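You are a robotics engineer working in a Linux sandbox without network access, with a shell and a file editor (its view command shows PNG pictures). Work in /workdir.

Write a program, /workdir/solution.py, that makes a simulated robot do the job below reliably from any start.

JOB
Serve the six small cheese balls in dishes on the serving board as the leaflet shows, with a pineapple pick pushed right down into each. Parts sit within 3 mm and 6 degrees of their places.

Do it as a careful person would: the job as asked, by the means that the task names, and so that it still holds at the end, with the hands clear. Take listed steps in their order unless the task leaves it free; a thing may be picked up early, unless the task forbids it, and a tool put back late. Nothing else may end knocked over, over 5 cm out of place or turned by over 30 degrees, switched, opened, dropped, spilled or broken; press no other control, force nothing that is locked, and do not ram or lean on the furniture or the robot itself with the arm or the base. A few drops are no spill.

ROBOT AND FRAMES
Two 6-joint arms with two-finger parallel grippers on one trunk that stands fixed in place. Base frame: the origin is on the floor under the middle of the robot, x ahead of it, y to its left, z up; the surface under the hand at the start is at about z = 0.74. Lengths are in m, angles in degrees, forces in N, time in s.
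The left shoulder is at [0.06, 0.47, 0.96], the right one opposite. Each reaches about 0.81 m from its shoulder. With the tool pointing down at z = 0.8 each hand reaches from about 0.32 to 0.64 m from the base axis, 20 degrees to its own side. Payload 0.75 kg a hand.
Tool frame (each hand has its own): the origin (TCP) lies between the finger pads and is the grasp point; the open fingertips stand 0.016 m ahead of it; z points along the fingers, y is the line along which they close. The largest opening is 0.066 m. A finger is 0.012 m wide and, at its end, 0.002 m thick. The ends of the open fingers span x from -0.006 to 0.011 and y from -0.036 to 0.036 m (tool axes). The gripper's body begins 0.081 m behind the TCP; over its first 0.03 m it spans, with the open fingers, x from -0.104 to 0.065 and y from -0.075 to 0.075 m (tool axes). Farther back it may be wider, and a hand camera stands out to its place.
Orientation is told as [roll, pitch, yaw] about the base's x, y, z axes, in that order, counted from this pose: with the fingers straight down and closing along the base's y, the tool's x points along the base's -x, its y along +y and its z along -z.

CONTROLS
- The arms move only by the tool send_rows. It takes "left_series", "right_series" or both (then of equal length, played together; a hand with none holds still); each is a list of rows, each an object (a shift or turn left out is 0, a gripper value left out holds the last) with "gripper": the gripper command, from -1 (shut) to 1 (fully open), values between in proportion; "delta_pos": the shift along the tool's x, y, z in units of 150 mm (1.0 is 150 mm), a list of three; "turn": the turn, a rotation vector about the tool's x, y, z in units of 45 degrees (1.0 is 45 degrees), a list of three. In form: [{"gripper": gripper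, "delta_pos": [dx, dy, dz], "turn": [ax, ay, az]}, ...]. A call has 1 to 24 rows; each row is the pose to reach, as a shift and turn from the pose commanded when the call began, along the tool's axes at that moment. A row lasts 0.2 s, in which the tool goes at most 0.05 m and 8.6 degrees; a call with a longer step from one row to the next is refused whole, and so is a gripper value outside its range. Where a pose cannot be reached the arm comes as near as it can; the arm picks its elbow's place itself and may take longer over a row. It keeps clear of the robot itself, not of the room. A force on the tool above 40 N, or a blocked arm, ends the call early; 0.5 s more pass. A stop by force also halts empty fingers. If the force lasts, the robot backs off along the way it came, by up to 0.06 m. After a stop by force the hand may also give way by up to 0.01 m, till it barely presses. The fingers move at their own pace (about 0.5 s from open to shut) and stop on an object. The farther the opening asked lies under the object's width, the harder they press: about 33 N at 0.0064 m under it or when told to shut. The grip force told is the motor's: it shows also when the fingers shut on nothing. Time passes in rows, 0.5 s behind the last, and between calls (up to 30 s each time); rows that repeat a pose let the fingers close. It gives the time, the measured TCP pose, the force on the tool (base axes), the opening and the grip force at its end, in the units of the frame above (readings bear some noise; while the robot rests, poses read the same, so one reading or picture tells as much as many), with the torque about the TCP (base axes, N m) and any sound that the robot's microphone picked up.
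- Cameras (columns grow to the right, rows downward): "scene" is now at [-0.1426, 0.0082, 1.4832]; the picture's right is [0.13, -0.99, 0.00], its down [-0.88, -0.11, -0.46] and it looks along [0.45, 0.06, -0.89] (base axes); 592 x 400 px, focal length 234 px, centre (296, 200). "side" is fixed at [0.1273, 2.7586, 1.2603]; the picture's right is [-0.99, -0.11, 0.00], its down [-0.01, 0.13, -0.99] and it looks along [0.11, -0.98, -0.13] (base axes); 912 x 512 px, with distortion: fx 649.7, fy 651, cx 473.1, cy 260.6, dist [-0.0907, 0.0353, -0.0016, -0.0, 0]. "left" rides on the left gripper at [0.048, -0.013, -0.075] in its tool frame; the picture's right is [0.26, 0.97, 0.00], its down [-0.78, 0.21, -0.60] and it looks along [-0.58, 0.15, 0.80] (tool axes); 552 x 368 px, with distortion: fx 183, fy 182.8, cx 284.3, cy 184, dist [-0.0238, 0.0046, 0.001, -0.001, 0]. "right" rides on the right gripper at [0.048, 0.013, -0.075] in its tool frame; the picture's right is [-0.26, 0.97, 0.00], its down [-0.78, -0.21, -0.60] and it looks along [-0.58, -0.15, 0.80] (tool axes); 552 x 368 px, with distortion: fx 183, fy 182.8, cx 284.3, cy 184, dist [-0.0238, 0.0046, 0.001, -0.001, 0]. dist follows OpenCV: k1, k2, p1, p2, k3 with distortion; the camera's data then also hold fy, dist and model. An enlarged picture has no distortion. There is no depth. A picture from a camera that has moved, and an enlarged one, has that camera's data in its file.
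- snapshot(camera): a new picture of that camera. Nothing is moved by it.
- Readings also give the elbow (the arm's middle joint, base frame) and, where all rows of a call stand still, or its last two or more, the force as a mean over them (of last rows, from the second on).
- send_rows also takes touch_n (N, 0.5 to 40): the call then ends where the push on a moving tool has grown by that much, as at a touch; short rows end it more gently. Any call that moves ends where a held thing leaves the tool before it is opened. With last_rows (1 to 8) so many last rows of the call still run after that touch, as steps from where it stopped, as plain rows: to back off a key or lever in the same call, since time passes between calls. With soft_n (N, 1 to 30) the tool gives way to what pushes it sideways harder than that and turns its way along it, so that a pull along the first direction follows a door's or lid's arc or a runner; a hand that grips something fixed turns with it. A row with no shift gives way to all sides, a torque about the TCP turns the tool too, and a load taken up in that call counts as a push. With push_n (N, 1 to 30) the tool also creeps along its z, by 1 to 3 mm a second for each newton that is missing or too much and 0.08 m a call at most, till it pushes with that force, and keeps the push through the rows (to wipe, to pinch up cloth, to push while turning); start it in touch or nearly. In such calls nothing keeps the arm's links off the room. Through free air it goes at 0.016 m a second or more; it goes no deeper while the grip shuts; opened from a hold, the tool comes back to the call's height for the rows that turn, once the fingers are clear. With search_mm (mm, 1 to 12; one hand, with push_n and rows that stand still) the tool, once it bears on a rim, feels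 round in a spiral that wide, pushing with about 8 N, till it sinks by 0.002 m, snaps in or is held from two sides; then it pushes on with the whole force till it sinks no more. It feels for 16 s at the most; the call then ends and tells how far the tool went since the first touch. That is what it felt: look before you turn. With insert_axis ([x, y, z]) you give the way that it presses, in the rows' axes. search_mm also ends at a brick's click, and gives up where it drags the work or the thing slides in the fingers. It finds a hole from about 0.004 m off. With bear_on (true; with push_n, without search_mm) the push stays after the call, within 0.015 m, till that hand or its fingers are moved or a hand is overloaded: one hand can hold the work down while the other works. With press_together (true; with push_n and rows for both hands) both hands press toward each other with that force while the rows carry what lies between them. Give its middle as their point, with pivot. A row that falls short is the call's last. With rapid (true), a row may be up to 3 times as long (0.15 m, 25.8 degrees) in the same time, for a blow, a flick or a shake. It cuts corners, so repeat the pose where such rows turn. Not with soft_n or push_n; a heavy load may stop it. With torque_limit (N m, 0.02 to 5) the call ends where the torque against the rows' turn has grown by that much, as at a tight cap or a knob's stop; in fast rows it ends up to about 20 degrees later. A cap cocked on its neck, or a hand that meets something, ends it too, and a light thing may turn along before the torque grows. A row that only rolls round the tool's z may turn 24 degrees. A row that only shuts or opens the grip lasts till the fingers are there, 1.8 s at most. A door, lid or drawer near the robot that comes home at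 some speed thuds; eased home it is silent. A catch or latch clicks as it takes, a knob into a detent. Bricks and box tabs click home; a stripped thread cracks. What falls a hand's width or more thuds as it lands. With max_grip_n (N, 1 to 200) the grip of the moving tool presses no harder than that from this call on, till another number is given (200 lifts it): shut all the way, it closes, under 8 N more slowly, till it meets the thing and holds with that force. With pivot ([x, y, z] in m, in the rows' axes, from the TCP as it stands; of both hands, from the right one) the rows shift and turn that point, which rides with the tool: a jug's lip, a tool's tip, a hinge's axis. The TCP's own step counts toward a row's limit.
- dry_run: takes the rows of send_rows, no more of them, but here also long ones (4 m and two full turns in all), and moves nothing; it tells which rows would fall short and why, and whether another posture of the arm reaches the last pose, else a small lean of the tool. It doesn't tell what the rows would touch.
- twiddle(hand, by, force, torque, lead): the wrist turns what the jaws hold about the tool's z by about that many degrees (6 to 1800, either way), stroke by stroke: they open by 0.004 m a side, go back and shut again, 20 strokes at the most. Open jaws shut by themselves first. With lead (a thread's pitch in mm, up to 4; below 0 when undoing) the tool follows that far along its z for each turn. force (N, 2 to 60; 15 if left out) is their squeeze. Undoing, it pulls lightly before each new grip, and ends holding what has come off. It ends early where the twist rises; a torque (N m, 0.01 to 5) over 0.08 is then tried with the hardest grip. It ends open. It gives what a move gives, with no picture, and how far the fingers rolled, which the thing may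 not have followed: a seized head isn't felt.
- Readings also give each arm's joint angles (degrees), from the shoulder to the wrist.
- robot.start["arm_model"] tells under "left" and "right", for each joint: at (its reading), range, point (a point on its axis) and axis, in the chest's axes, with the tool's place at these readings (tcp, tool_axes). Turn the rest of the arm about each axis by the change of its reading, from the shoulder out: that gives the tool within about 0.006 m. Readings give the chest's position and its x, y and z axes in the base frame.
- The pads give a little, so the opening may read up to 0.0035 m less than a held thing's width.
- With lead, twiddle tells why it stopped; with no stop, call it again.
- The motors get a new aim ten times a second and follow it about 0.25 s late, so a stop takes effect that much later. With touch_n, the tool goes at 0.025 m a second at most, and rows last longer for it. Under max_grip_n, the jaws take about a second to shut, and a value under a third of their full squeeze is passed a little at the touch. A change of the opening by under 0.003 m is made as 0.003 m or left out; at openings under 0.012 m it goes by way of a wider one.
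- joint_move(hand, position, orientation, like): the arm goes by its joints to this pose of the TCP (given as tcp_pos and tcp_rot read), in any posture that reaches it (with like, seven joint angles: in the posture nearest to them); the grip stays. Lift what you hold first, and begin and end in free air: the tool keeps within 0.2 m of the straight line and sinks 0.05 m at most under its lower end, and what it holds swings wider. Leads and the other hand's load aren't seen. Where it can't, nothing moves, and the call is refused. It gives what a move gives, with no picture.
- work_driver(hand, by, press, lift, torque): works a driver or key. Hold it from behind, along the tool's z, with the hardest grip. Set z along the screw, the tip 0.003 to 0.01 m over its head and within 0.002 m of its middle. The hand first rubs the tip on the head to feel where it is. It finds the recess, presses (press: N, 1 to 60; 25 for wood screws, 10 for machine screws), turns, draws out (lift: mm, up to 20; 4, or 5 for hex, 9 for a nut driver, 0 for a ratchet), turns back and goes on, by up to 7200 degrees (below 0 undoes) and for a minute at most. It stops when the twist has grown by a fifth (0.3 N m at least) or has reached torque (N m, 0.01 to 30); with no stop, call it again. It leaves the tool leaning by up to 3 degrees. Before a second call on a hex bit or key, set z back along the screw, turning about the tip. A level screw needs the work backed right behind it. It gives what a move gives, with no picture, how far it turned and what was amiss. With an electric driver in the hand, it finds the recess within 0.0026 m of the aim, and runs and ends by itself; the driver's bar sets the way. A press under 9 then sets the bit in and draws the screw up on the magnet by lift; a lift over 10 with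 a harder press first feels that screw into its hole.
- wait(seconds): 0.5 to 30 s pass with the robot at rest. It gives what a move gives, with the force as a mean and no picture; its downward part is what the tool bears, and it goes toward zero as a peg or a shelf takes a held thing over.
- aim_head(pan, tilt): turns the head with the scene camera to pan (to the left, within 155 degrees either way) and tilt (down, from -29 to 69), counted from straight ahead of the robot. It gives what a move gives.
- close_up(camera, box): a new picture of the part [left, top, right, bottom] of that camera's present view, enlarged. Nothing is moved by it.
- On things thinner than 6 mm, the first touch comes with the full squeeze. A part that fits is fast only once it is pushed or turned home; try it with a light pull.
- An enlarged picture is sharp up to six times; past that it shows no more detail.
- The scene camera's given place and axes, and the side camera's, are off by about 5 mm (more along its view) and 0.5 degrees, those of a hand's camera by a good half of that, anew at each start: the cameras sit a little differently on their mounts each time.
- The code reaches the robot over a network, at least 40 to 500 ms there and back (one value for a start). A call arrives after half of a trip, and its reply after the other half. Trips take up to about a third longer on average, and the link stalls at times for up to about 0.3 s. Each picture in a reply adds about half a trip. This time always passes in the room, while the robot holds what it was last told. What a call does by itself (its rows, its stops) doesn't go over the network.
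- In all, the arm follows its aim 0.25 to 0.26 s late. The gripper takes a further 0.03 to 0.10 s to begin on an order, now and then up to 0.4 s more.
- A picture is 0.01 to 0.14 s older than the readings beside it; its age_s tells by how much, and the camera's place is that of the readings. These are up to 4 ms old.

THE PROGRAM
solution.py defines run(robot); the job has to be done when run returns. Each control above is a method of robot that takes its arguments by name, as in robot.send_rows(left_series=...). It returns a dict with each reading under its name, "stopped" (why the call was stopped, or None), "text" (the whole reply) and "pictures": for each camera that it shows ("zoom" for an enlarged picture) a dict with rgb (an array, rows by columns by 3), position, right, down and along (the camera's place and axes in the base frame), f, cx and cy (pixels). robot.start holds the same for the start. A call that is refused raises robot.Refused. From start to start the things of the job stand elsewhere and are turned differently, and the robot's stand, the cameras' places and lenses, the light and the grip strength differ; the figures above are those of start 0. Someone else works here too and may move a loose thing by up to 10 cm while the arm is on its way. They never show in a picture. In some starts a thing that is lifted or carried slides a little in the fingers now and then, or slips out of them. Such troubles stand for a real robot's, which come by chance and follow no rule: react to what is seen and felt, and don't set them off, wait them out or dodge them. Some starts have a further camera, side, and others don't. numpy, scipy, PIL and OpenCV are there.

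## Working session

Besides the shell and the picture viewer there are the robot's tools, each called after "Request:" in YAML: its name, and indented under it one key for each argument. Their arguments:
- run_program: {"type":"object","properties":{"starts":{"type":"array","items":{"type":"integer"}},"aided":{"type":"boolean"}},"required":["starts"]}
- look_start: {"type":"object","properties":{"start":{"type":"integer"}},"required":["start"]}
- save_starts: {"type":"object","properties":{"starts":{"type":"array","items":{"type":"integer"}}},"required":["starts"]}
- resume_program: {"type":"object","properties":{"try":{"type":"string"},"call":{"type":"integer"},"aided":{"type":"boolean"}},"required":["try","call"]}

Start 0 reads:
time: 0.0
left_tcp_pos: [0.2864, -0.0233, 0.9551]
left_tcp_rot: [1.0, 0.4, -0.4]
left_wrist_force: [0.0, 0.7, 0.0]
left_ft_torque: [-0.01, 0.04, -0.01]
left_grip_width: 0.0659
left_grip_force: 0.2
left_joint angles: [65.3, 42.6, 0.0, 44.8, 0.0, 93.8, 64.9]
left_elbow: [0.1629, 0.2459, 1.1409]
right_tcp_pos: [0.3174, -0.46, 1.0174]
right_tcp_rot: [0.0, 0.7, 0.1]
right_wrist_force: [0.4, -0.2, -0.1]
right_ft_torque: [0.03, -0.03, 0.0]
right_grip_width: 0.0659
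right_grip_force: 0.1
right_joint angles: [2.1, -18.0, 0.0, 116.9, 0.1, 81.8, 2.0]
right_elbow: [0.0241, -0.471, 1.264]
chest position: [0.0001, -0.0002, 0.9601]
chest axes: [[1.0, 0.0, 0.0], [0.0, 1.0, 0.0], [0.0, 0.0, 1.0]]
head pan, tilt: [7.3, 62.9]
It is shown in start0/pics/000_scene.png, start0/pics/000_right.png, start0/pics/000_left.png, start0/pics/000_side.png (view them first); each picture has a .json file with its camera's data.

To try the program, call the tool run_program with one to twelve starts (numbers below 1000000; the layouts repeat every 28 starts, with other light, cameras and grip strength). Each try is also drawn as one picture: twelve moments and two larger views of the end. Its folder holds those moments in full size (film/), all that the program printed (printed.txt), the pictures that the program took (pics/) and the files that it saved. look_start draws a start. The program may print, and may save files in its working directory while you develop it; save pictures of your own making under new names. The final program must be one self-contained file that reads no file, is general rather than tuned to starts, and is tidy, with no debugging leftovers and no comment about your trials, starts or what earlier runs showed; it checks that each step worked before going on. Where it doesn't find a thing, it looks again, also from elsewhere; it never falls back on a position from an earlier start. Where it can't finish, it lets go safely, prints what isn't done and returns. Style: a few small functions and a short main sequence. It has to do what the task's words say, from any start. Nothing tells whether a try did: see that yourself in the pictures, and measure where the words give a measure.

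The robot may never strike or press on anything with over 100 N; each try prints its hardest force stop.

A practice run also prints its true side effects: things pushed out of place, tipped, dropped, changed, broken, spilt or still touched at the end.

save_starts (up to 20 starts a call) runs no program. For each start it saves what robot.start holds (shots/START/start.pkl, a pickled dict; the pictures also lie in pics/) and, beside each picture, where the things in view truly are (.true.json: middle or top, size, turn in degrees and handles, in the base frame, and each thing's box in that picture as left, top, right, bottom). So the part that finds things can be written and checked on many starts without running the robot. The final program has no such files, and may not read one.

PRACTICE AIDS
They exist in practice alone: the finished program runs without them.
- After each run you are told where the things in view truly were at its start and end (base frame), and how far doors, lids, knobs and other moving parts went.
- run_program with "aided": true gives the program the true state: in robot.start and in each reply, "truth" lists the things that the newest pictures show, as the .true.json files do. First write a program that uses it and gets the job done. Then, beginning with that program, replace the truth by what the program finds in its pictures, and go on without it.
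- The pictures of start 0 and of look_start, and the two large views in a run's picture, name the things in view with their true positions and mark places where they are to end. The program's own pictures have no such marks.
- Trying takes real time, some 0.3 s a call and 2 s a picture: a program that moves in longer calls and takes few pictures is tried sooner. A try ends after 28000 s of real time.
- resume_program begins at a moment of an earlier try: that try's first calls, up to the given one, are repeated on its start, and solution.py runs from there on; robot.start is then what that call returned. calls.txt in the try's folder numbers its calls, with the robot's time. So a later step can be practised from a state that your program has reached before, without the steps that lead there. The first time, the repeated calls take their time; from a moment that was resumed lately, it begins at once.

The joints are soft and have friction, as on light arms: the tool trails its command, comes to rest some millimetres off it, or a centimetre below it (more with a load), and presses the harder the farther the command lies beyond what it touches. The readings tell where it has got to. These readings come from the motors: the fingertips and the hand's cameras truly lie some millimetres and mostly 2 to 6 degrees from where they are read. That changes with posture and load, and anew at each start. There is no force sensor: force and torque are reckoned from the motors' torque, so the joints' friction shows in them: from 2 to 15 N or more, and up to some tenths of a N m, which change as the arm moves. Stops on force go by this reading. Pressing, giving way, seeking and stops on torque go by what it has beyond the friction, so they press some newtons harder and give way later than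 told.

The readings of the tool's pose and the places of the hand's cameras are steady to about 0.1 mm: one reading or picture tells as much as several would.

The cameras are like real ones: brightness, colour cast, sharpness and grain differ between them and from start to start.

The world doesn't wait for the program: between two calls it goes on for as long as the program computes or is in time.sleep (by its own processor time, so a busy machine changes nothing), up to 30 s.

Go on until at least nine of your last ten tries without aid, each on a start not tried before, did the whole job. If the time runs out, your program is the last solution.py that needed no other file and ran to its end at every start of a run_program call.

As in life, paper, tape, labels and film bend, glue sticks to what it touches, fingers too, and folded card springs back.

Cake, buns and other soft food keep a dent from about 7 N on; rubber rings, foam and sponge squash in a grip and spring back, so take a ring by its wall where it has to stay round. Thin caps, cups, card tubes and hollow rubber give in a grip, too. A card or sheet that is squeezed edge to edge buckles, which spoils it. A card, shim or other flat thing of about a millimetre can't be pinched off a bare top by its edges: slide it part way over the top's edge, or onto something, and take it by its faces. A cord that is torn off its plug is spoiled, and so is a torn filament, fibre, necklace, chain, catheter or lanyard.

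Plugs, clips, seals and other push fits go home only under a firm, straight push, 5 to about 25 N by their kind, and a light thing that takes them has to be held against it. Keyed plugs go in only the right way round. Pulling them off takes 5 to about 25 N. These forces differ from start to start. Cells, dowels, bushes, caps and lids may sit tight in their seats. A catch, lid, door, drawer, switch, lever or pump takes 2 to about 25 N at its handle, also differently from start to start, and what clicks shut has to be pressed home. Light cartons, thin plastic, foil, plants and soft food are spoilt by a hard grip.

```bash
cd /workdir; ls -laR . | head -50; cat start0/pics/*.json; nproc; free -g; python3 -c "import cv2, scipy, numpy; print(cv2.__version__, scipy.__version__, numpy.__version__)"
```

```text
.:
total 16
drwxr-xr-x  4 agent agent 4096 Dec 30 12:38 .
drwxr-xr-x 22 root  root  4096 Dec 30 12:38 ..
drwxr-xr-x  2 agent agent 4096 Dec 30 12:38 pics
drwxr-xr-x  3 agent agent 4096 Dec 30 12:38 start0

./pics:
total 8
drwxr-xr-x 2 agent agent 4096 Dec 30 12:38 .
drwxr-xr-x 4 agent agent 4096 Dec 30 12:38 ..

./start0:
total 12
drwxr-xr-x 3 agent agent 4096 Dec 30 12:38 .
drwxr-xr-x 4 agent agent 4096 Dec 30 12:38 ..
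drwxr-xr-x 2 agent agent 4096 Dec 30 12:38 pics

./start0/pics:
total 1484
drwxr-xr-x 2 agent agent   4096 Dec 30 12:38 .
drwxr-xr-x 3 agent agent   4096 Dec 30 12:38 ..
-rw-r--r-- 1 agent agent    273 Jan  1  1970 000_left.json
-rw-r--r-- 1 agent agent 301328 Jan  1  1970 000_left.png
-rw-r--r-- 1 agent agent    275 Jan  1  1970 000_right.json
-rw-r--r-- 1 agent agent 279877 Jan  1  1970 000_right.png
-rw-r--r-- 1 agent agent    198 Jan  1  1970 000_scene.json
-rw-r--r-- 1 agent agent 350227 Jan  1  1970 000_scene.png
-rw-r--r-- 1 agent agent    276 Jan  1  1970 000_side.json
-rw-r--r-- 1 agent agent 555610 Jan  1  1970 000_side.png
{"position": [0.2386, -0.0367, 1.03], "right": [-0.2494, 0.9682, 0.0174], "down": [0.7814, 0.1906, 0.5942], "along": [0.572, 0.1618, -0.8041], "f": 183.0, "cx": 284.3, "cy": 184.0, "fy": 182.8, "dist": [-0.0238, 0.0046, 0.001, -0.001, 0], "model": "radial", "age_s": 0.019}{"position": [0.2707, -0.4468, 1.092], "right": [0.2546, 0.967, -0.0033], "down": [0.7836, -0.2043, 0.5867], "along": [0.5666, -0.152, -0.8098], "f": 183.0, "cx": 284.3, "cy": 184.0, "fy": 182.8, "dist": [-0.0238, 0.0046, 0.001, -0.001, 0], "model": "radial", "age_s": 0.037}{"position": [-0.1426, 0.0082, 1.4832], "right": [0.1266, -0.992, 0.0], "down": [-0.8829, -0.1127, -0.4558], "along": [0.4522, 0.0577, -0.8901], "f": 234.3, "cx": 296.0, "cy": 200.0, "age_s": 0.043}{"position": [0.1273, 2.7586, 1.2603], "right": [-0.9938, -0.1115, 0.0], "down": [-0.0149, 0.1325, -0.9911], "along": [0.1105, -0.9849, -0.1333], "f": 649.7, "cx": 473.1, "cy": 260.6, "fy": 651.0, "dist": [-0.0907, 0.0353, -0.0016, -0.0, 0], "model": "radial", "age_s": 0.088}2
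               total        used        free      shared  buff/cache   available
Mem:               3           0           3           0           0           3
Swap:              0           0           0
4.12.0 1.16.1 2.3.5
```

View /workdir/start0/pics/000_scene.png

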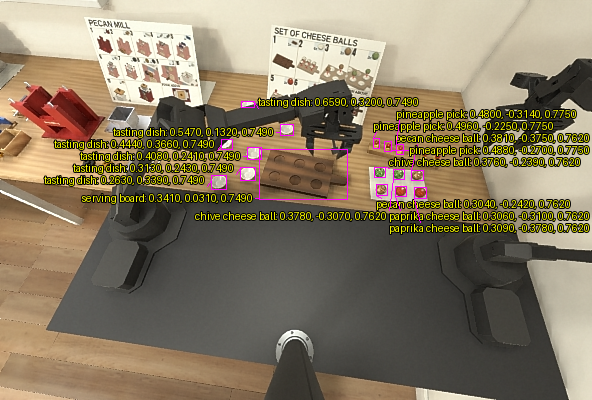

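View /workdir/start0/pics/000_right.png

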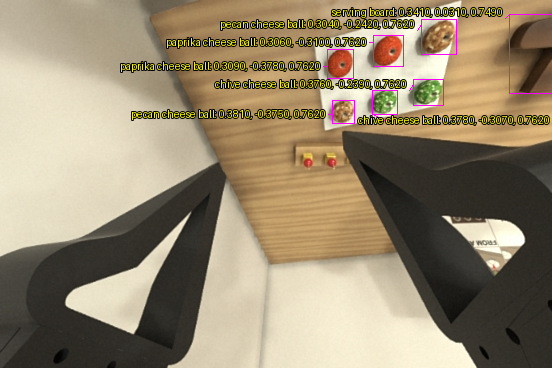

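View /workdir/start0/pics/000_left.png

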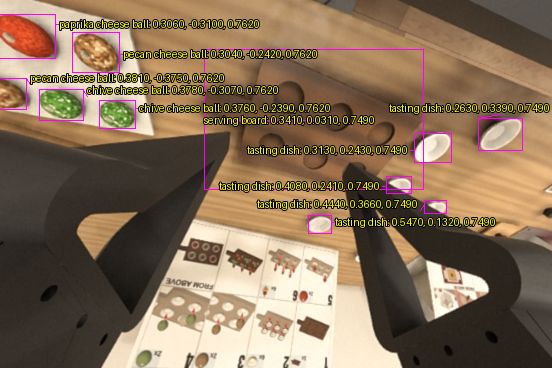

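View /workdir/start0/pics/000_side.png

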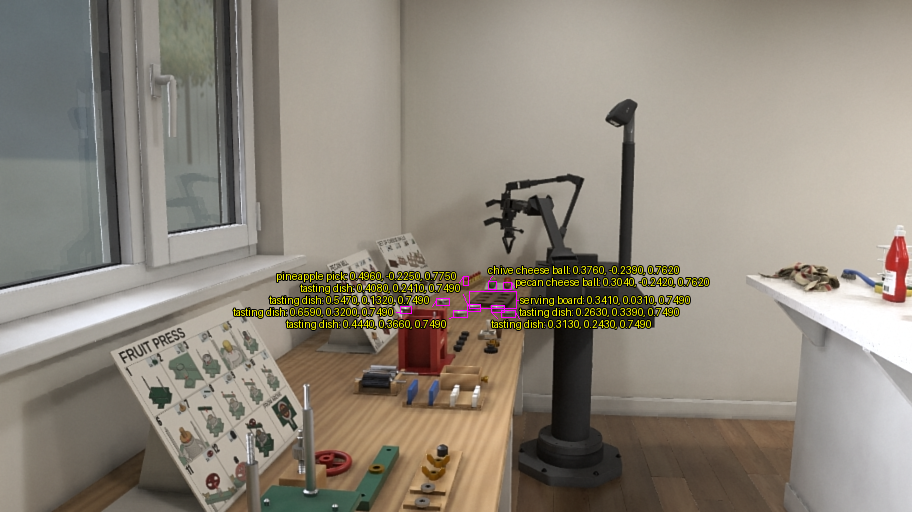

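Request:
save_starts:
  starts: [0,1,2,3,4,5,6,7,8,9,10,11,12,13]

```text
shots/0: start.pkl, pics/000_scene.true.json, pics/000_right.true.json, pics/000_left.true.json, pics/000_side.true.json
shots/1: start.pkl, pics/000_scene.true.json, pics/000_right.true.json, pics/000_left.true.json, pics/000_side.true.json
shots/2: start.pkl, pics/000_scene.true.json, pics/000_right.true.json, pics/000_left.true.json, pics/000_side.true.json
shots/3: start.pkl, pics/000_scene.true.json, pics/000_right.true.json, pics/000_left.true.json, pics/000_side.true.json
shots/4: start.pkl, pics/000_scene.true.json, pics/000_right.true.json, pics/000_left.true.json, pics/000_side.true.json
shots/5: start.pkl, pics/000_scene.true.json, pics/000_right.true.json, pics/000_left.true.json, pics/000_side.true.json
shots/6: start.pkl, pics/000_scene.true.json, pics/000_right.true.json, pics/000_left.true.json, pics/000_side.true.json
shots/7: start.pkl, pics/000_scene.true.json, pics/000_right.true.json, pics/000_left.true.json, pics/000_side.true.json
shots/8: start.pkl, pics/000_scene.true.json, pics/000_right.true.json, pics/000_left.true.json, pics/000_side.true.json
shots/9: start.pkl, pics/000_scene.true.json, pics/000_right.true.json, pics/000_left.true.json, pics/000_side.true.json
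shots/10: start.pkl, pics/000_scene.true.json, pics/000_right.true.json, pics/000_left.true.json, pics/000_side.true.json
shots/11: start.pkl, pics/000_scene.true.json, pics/000_right.true.json, pics/000_left.true.json, pics/000_side.true.json
shots/12: start.pkl, pics/000_scene.true.json, pics/000_right.true.json, pics/000_left.true.json, pics/000_side.true.json
shots/13: start.pkl, pics/000_scene.true.json, pics/000_right.true.json, pics/000_left.true.json, pics/000_side.true.json
```

Request:
look_start:
  start: 1

```text
time: 0.0
left_tcp_pos: [0.2869, -0.0213, 0.9823]
left_tcp_rot: [0.9, 0.4, -0.4]
left_wrist_force: [1.2, -1.2, 0.3]
left_ft_torque: [0.04, 0.03, 0.03]
left_grip_width: 0.0659
left_grip_force: 0.2
left_joint angles: [65.2, 42.8, 0.0, 39.0, 0.0, 99.2, 64.8]
left_elbow: [0.1643, 0.2449, 1.1389]
right_tcp_pos: [0.3884, -0.3741, 1.0803]
right_tcp_rot: [-0.2, 0.7, 0.1]
right_wrist_force: [-0.4, -0.7, 0.9]
right_ft_torque: [-0.04, 0.03, 0.0]
right_grip_width: 0.0659
right_grip_force: 0.1
right_joint angles: [16.3, -2.7, 0.0, 89.3, 0.0, 94.1, 16.1]
right_elbow: [0.1039, -0.4568, 1.2619]
chest position: [0.0001, 0.0001, 0.9601]
chest axes: [[1.0, -0.0002, 0.0], [0.0002, 1.0, 0.0], [0.0, 0.0, 1.0]]
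head pan, tilt: [1.5, 56.8]
pictures: runs/002_start1/pics/000_scene.png, runs/002_start1/pics/000_right.png, runs/002_start1/pics/000_left.png, runs/002_start1/pics/000_side.png
```

```bash
cd /workdir; ls shots/0/pics; cat shots/0/pics/000_scene.true.json; echo; cat shots/0/pics/000_right.true.json; python3 -c "
import pickle
d=pickle.load(open('shots/0/start.pkl','rb'))
for k,v in d.items():
    if k!='pictures': print(k,':',v)
for k,v in d['pictures'].items(): print(k,{a:(b if a!='rgb' else b.shape) for a,b in v.items()})
"
```

```text
000_left.json
000_left.png
000_left.true.json
000_right.json
000_right.png
000_right.true.json
000_scene.json
000_scene.png
000_scene.true.json
000_side.json
000_side.png
000_side.true.json
{"time_s": 0.0, "things": [{"name": "serving board", "centre": [0.341, 0.031, 0.749], "size": [0.31, 0.16, 0.018], "yaw": -96.0, "tilt": 0, "foot_top_z": [0.74, 0.758], "box": [259, 149, 347, 199]}, {"name": "tasting dish", "centre": [0.263, 0.339, 0.749], "size": [0.055, 0.055, 0.018], "yaw": -157.0, "tilt": 0, "foot_top_z": [0.74, 0.758], "box": [211, 175, 226, 189]}, {"name": "pecan cheese ball", "centre": [0.304, -0.242, 0.762], "size": [0.037, 0.037, 0.032], "yaw": -88.0, "tilt": 0, "foot_top_z": [0.746, 0.778], "box": [376, 184, 387, 195]}, {"name": "tasting dish", "centre": [0.313, 0.243, 0.749], "size": [0.055, 0.055, 0.018], "yaw": -76.0, "tilt": 0, "foot_top_z": [0.74, 0.758], "box": [240, 167, 255, 180]}, {"name": "chive cheese ball", "centre": [0.376, -0.239, 0.762], "size": [0.037, 0.037, 0.032], "yaw": -88.0, "tilt": 0, "foot_top_z": [0.746, 0.778], "box": [374, 167, 385, 177]}, {"name": "tasting dish", "centre": [0.444, 0.366, 0.749], "size": [0.055, 0.055, 0.018], "yaw": 106.0, "tilt": 0, "foot_top_z": [0.74, 0.758], "box": [221, 139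, 232, 149]}, {"name": "paprika cheese ball", "centre": [0.306, -0.31, 0.762], "size": [0.037, 0.037, 0.032], "yaw": -88.0, "tilt": 0, "foot_top_z": [0.746, 0.778], "box": [395, 186, 406, 196]}, {"name": "tasting dish", "centre": [0.408, 0.241, 0.749], "size": [0.055, 0.055, 0.018], "yaw": -96.0, "tilt": 0, "foot_top_z": [0.74, 0.758], "box": [247, 147, 261, 159]}, {"name": "paprika cheese ball", "centre": [0.309, -0.378, 0.762], "size": [0.037, 0.037, 0.032], "yaw": -88.0, "tilt": 0, "foot_top_z": [0.746, 0.778], "box": [414, 187, 426, 198]}, {"name": "tasting dish", "centre": [0.659, 0.32, 0.749], "size": [0.055, 0.055, 0.018], "yaw": 166.0, "tilt": 0, "foot_top_z": [0.74, 0.758], "box": [241, 101, 254, 107]}, {"name": "pecan cheese ball", "centre": [0.381, -0.375, 0.762], "size": [0.037, 0.037, 0.032], "yaw": -88.0, "tilt": 0, "foot_top_z": [0.746, 0.778], "box": [411, 170, 423, 180]}, {"name": "tasting dish", "centre": [0.547, 0.132, 0.749], "size": [0.055, 0.055, 0.018], "yaw": -150.0, "tilt": 0, "foot_top_z": [0.74, 0.758], "box": [280, 124, 293, 135]}, {"name": "chive cheese ball", "centre": [0.378, -0.307, 0.762], "size": [0.037, 0.037, 0.032], "yaw": -88.0, "tilt": 0, "foot_top_z": [0.746, 0.778], "box": [393, 169, 404, 179]}, {"name": "pineapple pick", "centre": [0.496, -0.225, 0.775], "size": [0.018, 0.018, 0.061], "yaw": -100.0, "tilt": 0, "foot_top_z": [0.745, 0.806], "box": [373, 138, 379, 148]}, {"name": "pineapple pick", "centre": [0.488, -0.27, 0.775], "size": [0.018, 0.018, 0.061], "yaw": -100.0, "tilt": 0, "foot_top_z": [0.745, 0.806], "box": [384, 141, 391, 151]}, {"name": "pineapple pick", "centre": [0.48, -0.314, 0.775], "size": [0.018, 0.018, 0.061], "yaw": -100.0, "tilt": 0, "foot_top_z": [0.745, 0.806], "box": [396, 144, 403, 154]}]}
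{"time_s": 0.0, "things": [{"name": "serving board", "centre": [0.341, 0.031, 0.749], "size": [0.31, 0.16, 0.018], "yaw": -96.0, "tilt": 0, "foot_top_z": [0.74, 0.758], "box": [509, 14, 568, 93]}, {"name": "tasting dish", "centre": [0.263, 0.339, 0.749], "size": [0.055, 0.055, 0.018], "yaw": -157.0, "tilt": 0, "foot_top_z": [0.74, 0.758]}, {"name": "pecan cheese ball", "centre": [0.304, -0.242, 0.762], "size": [0.037, 0.037, 0.032], "yaw": -88.0, "tilt": 0, "foot_top_z": [0.746, 0.778], "box": [421, 19, 456, 54]}, {"name": "tasting dish", "centre": [0.313, 0.243, 0.749], "size": [0.055, 0.055, 0.018], "yaw": -76.0, "tilt": 0, "foot_top_z": [0.74, 0.758]}, {"name": "chive cheese ball", "centre": [0.376, -0.239, 0.762], "size": [0.037, 0.037, 0.032], "yaw": -88.0, "tilt": 0, "foot_top_z": [0.746, 0.778], "box": [413, 79, 443, 105]}, {"name": "tasting dish", "centre": [0.444, 0.366, 0.749], "size": [0.055, 0.055, 0.018], "yaw": 106.0, "tilt": 0, "foot_top_z": [0.74, 0.758]}, {"name": "paprika cheese ball", "centre": [0.306, -0.31, 0.762], "size": [0.037, 0.037, 0.032], "yaw": -88.0, "tilt": 0, "foot_top_z": [0.746, 0.778], "box": [373, 35, 403, 66]}, {"name": "tasting dish", "centre": [0.408, 0.241, 0.749], "size": [0.055, 0.055, 0.018], "yaw": -96.0, "tilt": 0, "foot_top_z": [0.74, 0.758]}, {"name": "paprika cheese ball", "centre": [0.309, -0.378, 0.762], "size": [0.037, 0.037, 0.032], "yaw": -88.0, "tilt": 0, "foot_top_z": [0.746, 0.778], "box": [327, 49, 353, 78]}, {"name": "tasting dish", "centre": [0.659, 0.32, 0.749], "size": [0.055, 0.055, 0.018], "yaw": 166.0, "tilt": 0, "foot_top_z": [0.74, 0.758]}, {"name": "pecan cheese ball", "centre": [0.381, -0.375, 0.762], "size": [0.037, 0.037, 0.032], "yaw": -88.0, "tilt": 0, "foot_top_z": [0.746, 0.778], "box": [332, 100,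 354, 123]}, {"name": "tasting dish", "centre": [0.547, 0.132, 0.749], "size": [0.055, 0.055, 0.018], "yaw": -150.0, "tilt": 0, "foot_top_z": [0.74, 0.758]}, {"name": "chive cheese ball", "centre": [0.378, -0.307, 0.762], "size": [0.037, 0.037, 0.032], "yaw": -88.0, "tilt": 0, "foot_top_z": [0.746, 0.778], "box": [372, 90, 397, 114]}, {"name": "pineapple pick", "centre": [0.496, -0.225, 0.775], "size": [0.018, 0.018, 0.061], "yaw": -100.0, "tilt": 0, "foot_top_z": [0.745, 0.806]}, {"name": "pineapple pick", "centre": [0.488, -0.27, 0.775], "size": [0.018, 0.018, 0.061], "yaw": -100.0, "tilt": 0, "foot_top_z": [0.745, 0.806]}, {"name": "pineapple pick", "centre": [0.48, -0.314, 0.775], "size": [0.018, 0.018, 0.061], "yaw": -100.0, "tilt": 0, "foot_top_z": [0.745, 0.806]}]}stopped : None
text : time: 0.0
left_tcp_pos: [0.2864, -0.0233, 0.9551]
left_tcp_rot: [1.0, 0.4, -0.4]
left_wrist_force: [0.0, 0.7, 0.0]
left_ft_torque: [-0.01, 0.04, -0.01]
left_grip_width: 0.0659
left_grip_force: 0.2
left_joint angles: [65.3, 42.6, 0.0, 44.8, 0.0, 93.8, 64.9]
left_elbow: [0.1629, 0.2459, 1.1409]
right_tcp_pos: [0.3174, -0.46, 1.0174]
right_tcp_rot: [0.0, 0.7, 0.1]
right_wrist_force: [0.4, -0.2, -0.1]
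right_ft_torque: [0.03, -0.03, 0.0]
right_grip_width: 0.0659
right_grip_force: 0.1
right_joint angles: [2.1, -18.0, 0.0, 116.9, 0.1, 81.8, 2.0]
right_elbow: [0.0241, -0.471, 1.264]
chest position: [0.0001, -0.0002, 0.9601]
chest axes: [[1.0, 0.0, 0.0], [0.0, 1.0, 0.0], [0.0, 0.0, 1.0]]
head pan, tilt: [7.3, 62.9]
time : 0.0
left_tcp_pos : [0.2864, -0.0233, 0.9551]
left_tcp_rot : [1.0, 0.4, -0.4]
left_wrist_force : [0.0, 0.7, 0.0]
left_ft_torque : [-0.01, 0.04, -0.01]
left_grip_width : 0.0659
left_grip_force : 0.2
left_joint angles : [65.3, 42.6, 0.0, 44.8, 0.0, 93.8, 64.9]
left_elbow : [0.1629, 0.2459, 1.1409]
right_tcp_pos : [0.3174, -0.46, 1.0174]
right_tcp_rot : [0.0, 0.7, 0.1]
right_wrist_force : [0.4, -0.2, -0.1]
right_ft_torque : [0.03, -0.03, 0.0]
right_grip_width : 0.0659
right_grip_force : 0.1
right_joint angles : [2.1, -18.0, 0.0, 116.9, 0.1, 81.8, 2.0]
right_elbow : [0.0241, -0.471, 1.264]
chest position : [0.0001, -0.0002, 0.9601]
chest axes : [[1.0, 0.0, 0.0], [0.0, 1.0, 0.0], [0.0, 0.0, 1.0]]
head pan, tilt : [7.3, 62.9]
arm_model : {'left': {'at': [65.35, 42.56, 0.0, 44.75, 0.02, 93.76, 64.92], 'range': [[-175.0, 175.0], [-104.0, 70.0], [0.0, 0.0], [2.0, 178.0], [-175.0, 175.0], [-105.0, 126.0], [-175.0, 175.0]], 'point': [[0.06, 0.47, -0.048], [0.06, 0.47, 0.0], [0.06, 0.47, 0.0], [0.1629, 0.2457, 0.1807], [0.2463, 0.0641, 0.19], [0.2879, -0.0267, 0.1947], [0.2871, -0.0249, 0.09]], 'axis': [[0.0, 0.0, -1.0], [0.9089, 0.4171, 0.0], [0.0, 0.0, 0.0], [0.9089, 0.4171, 0.0], [-0.4167, 0.9079, -0.0468], [0.9089, 0.4171, -0.0003], [0.0081, -0.0169, 0.9998]], 'slides': [False, False, False, False, False, False, False], 'tcp': [0.2864, -0.0233, -0.005], 'tool_axes': [[-1.0, 0.0067, 0.0075], [0.0068, 0.9998, 0.0169], [-0.0073, 0.0169, -0.9998]]}, 'right': {'at': [2.13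, -17.98, 0.0, 116.93, 0.07, 81.83, 2.0], 'range': [[-175.0, 175.0], [-104.0, 70.0], [0.0, 0.0], [2.0, 178.0], [-175.0, 175.0], [-105.0, 126.0], [-175.0, 175.0]], 'point': [[0.06, -0.47, -0.0481], [0.06, -0.47, 0.0], [0.06, -0.47, 0.0], [0.0241, -0.4713, 0.3037], [0.2215, -0.464, 0.2726], [0.3202, -0.4603, 0.2571], [0.3188, -0.4602, 0.1523]], 'axis': [[0.0, 0.0, 1.0], [-0.0372, 0.9993, 0.0], [0.0, 0.0, 0.0], [-0.0372, 0.9993, 0.0], [0.9871, 0.0368, -0.1555], [-0.037, 0.9993, 0.0013], [-0.0136, 0.0007, -0.9999]], 'slides': [False, False, False, False, False, False, False], 'tcp': [0.3176, -0.4602, 0.0573], 'tool_axes': [[-0.9999, -0.0013, 0.0128], [-0.0013, 1.0, 0.0008], [-0.0128, 0.0007, -0.9999]]}}
scene {'position': array([-0.1426,  0.0082,  1.4832]), 'right': array([ 0.1266, -0.992 ,  0.    ]), 'down': array([-0.8829, -0.1127, -0.4558]), 'along': array([ 0.4522,  0.0577, -0.8901]), 'f': 234.3, 'cx': 296.0, 'cy': 200.0, 'age_s': 0.043, 'rgb': (400, 592, 3)}
right {'position': array([ 0.2707, -0.4468,  1.092 ]), 'right': array([ 0.2546,  0.967 , -0.0033]), 'down': array([ 0.7836, -0.2043,  0.5867]), 'along': array([ 0.5666, -0.152 , -0.8098]), 'f': 183.0, 'cx': 284.3, 'cy': 184.0, 'fy': 182.8, 'dist': array([-0.0238,  0.0046,  0.001 , -0.001 ,  0.    ]), 'model': 'radial', 'age_s': 0.037, 'rgb': (368, 552, 3)}
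left {'position': array([ 0.2386, -0.0367,  1.03  ]), 'right': array([-0.2494,  0.9682,  0.0174]), 'down': array([0.7814, 0.1906, 0.5942]), 'along': array([ 0.572 ,  0.1618, -0.8041]), 'f': 183.0, 'cx': 284.3, 'cy': 184.0, 'fy': 182.8, 'dist': array([-0.0238,  0.0046,  0.001 , -0.001 ,  0.    ]), 'model': 'radial', 'age_s': 0.019, 'rgb': (368, 552, 3)}
side {'position': array([0.1273, 2.7586, 1.2603]), 'right': array([-0.9938, -0.1115,  0.    ]), 'down': array([-0.0149,  0.1325, -0.9911]), 'along': array([ 0.1105, -0.9849, -0.1333]), 'f': 649.7, 'cx': 473.1, 'cy': 260.6, 'fy': 651.0, 'dist': array([-0.0907,  0.0353, -0.0016, -0.    ,  0.    ]), 'model': 'radial', 'age_s': 0.088, 'rgb': (512, 912, 3)}
```

View /workdir/runs/002_start1/pics/000_scene.png

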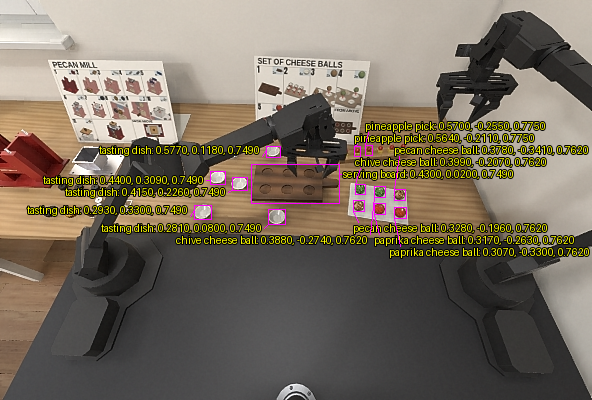

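Request:
save_starts:
  starts: [14,15,16,17,18,19,20,21,22,23,24,25,26,27]

```text
shots/14: start.pkl, pics/000_scene.true.json, pics/000_right.true.json, pics/000_left.true.json, pics/000_side.true.json
shots/15: start.pkl, pics/000_scene.true.json, pics/000_right.true.json, pics/000_left.true.json, pics/000_side.true.json
shots/16: start.pkl, pics/000_scene.true.json, pics/000_right.true.json, pics/000_left.true.json, pics/000_side.true.json
shots/17: start.pkl, pics/000_scene.true.json, pics/000_right.true.json, pics/000_left.true.json, pics/000_side.true.json
shots/18: start.pkl, pics/000_scene.true.json, pics/000_right.true.json, pics/000_left.true.json, pics/000_side.true.json
shots/19: start.pkl, pics/000_scene.true.json, pics/000_right.true.json, pics/000_left.true.json, pics/000_side.true.json
shots/20: start.pkl, pics/000_scene.true.json, pics/000_right.true.json, pics/000_left.true.json, pics/000_side.true.json
shots/21: start.pkl, pics/000_scene.true.json, pics/000_right.true.json, pics/000_left.true.json, pics/000_side.true.json
shots/22: start.pkl, pics/000_scene.true.json, pics/000_right.true.json, pics/000_left.true.json, pics/000_side.true.json
shots/23: start.pkl, pics/000_scene.true.json, pics/000_right.true.json, pics/000_left.true.json, pics/000_side.true.json
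shots/24: start.pkl, pics/000_scene.true.json, pics/000_right.true.json, pics/000_left.true.json, pics/000_side.true.json
shots/25: start.pkl, pics/000_scene.true.json, pics/000_right.true.json, pics/000_left.true.json, pics/000_side.true.json
shots/26: start.pkl, pics/000_scene.true.json, pics/000_right.true.json, pics/000_left.true.json, pics/000_side.true.json
shots/27: start.pkl, pics/000_scene.true.json, pics/000_right.true.json, pics/000_left.true.json, pics/000_side.true.json
```

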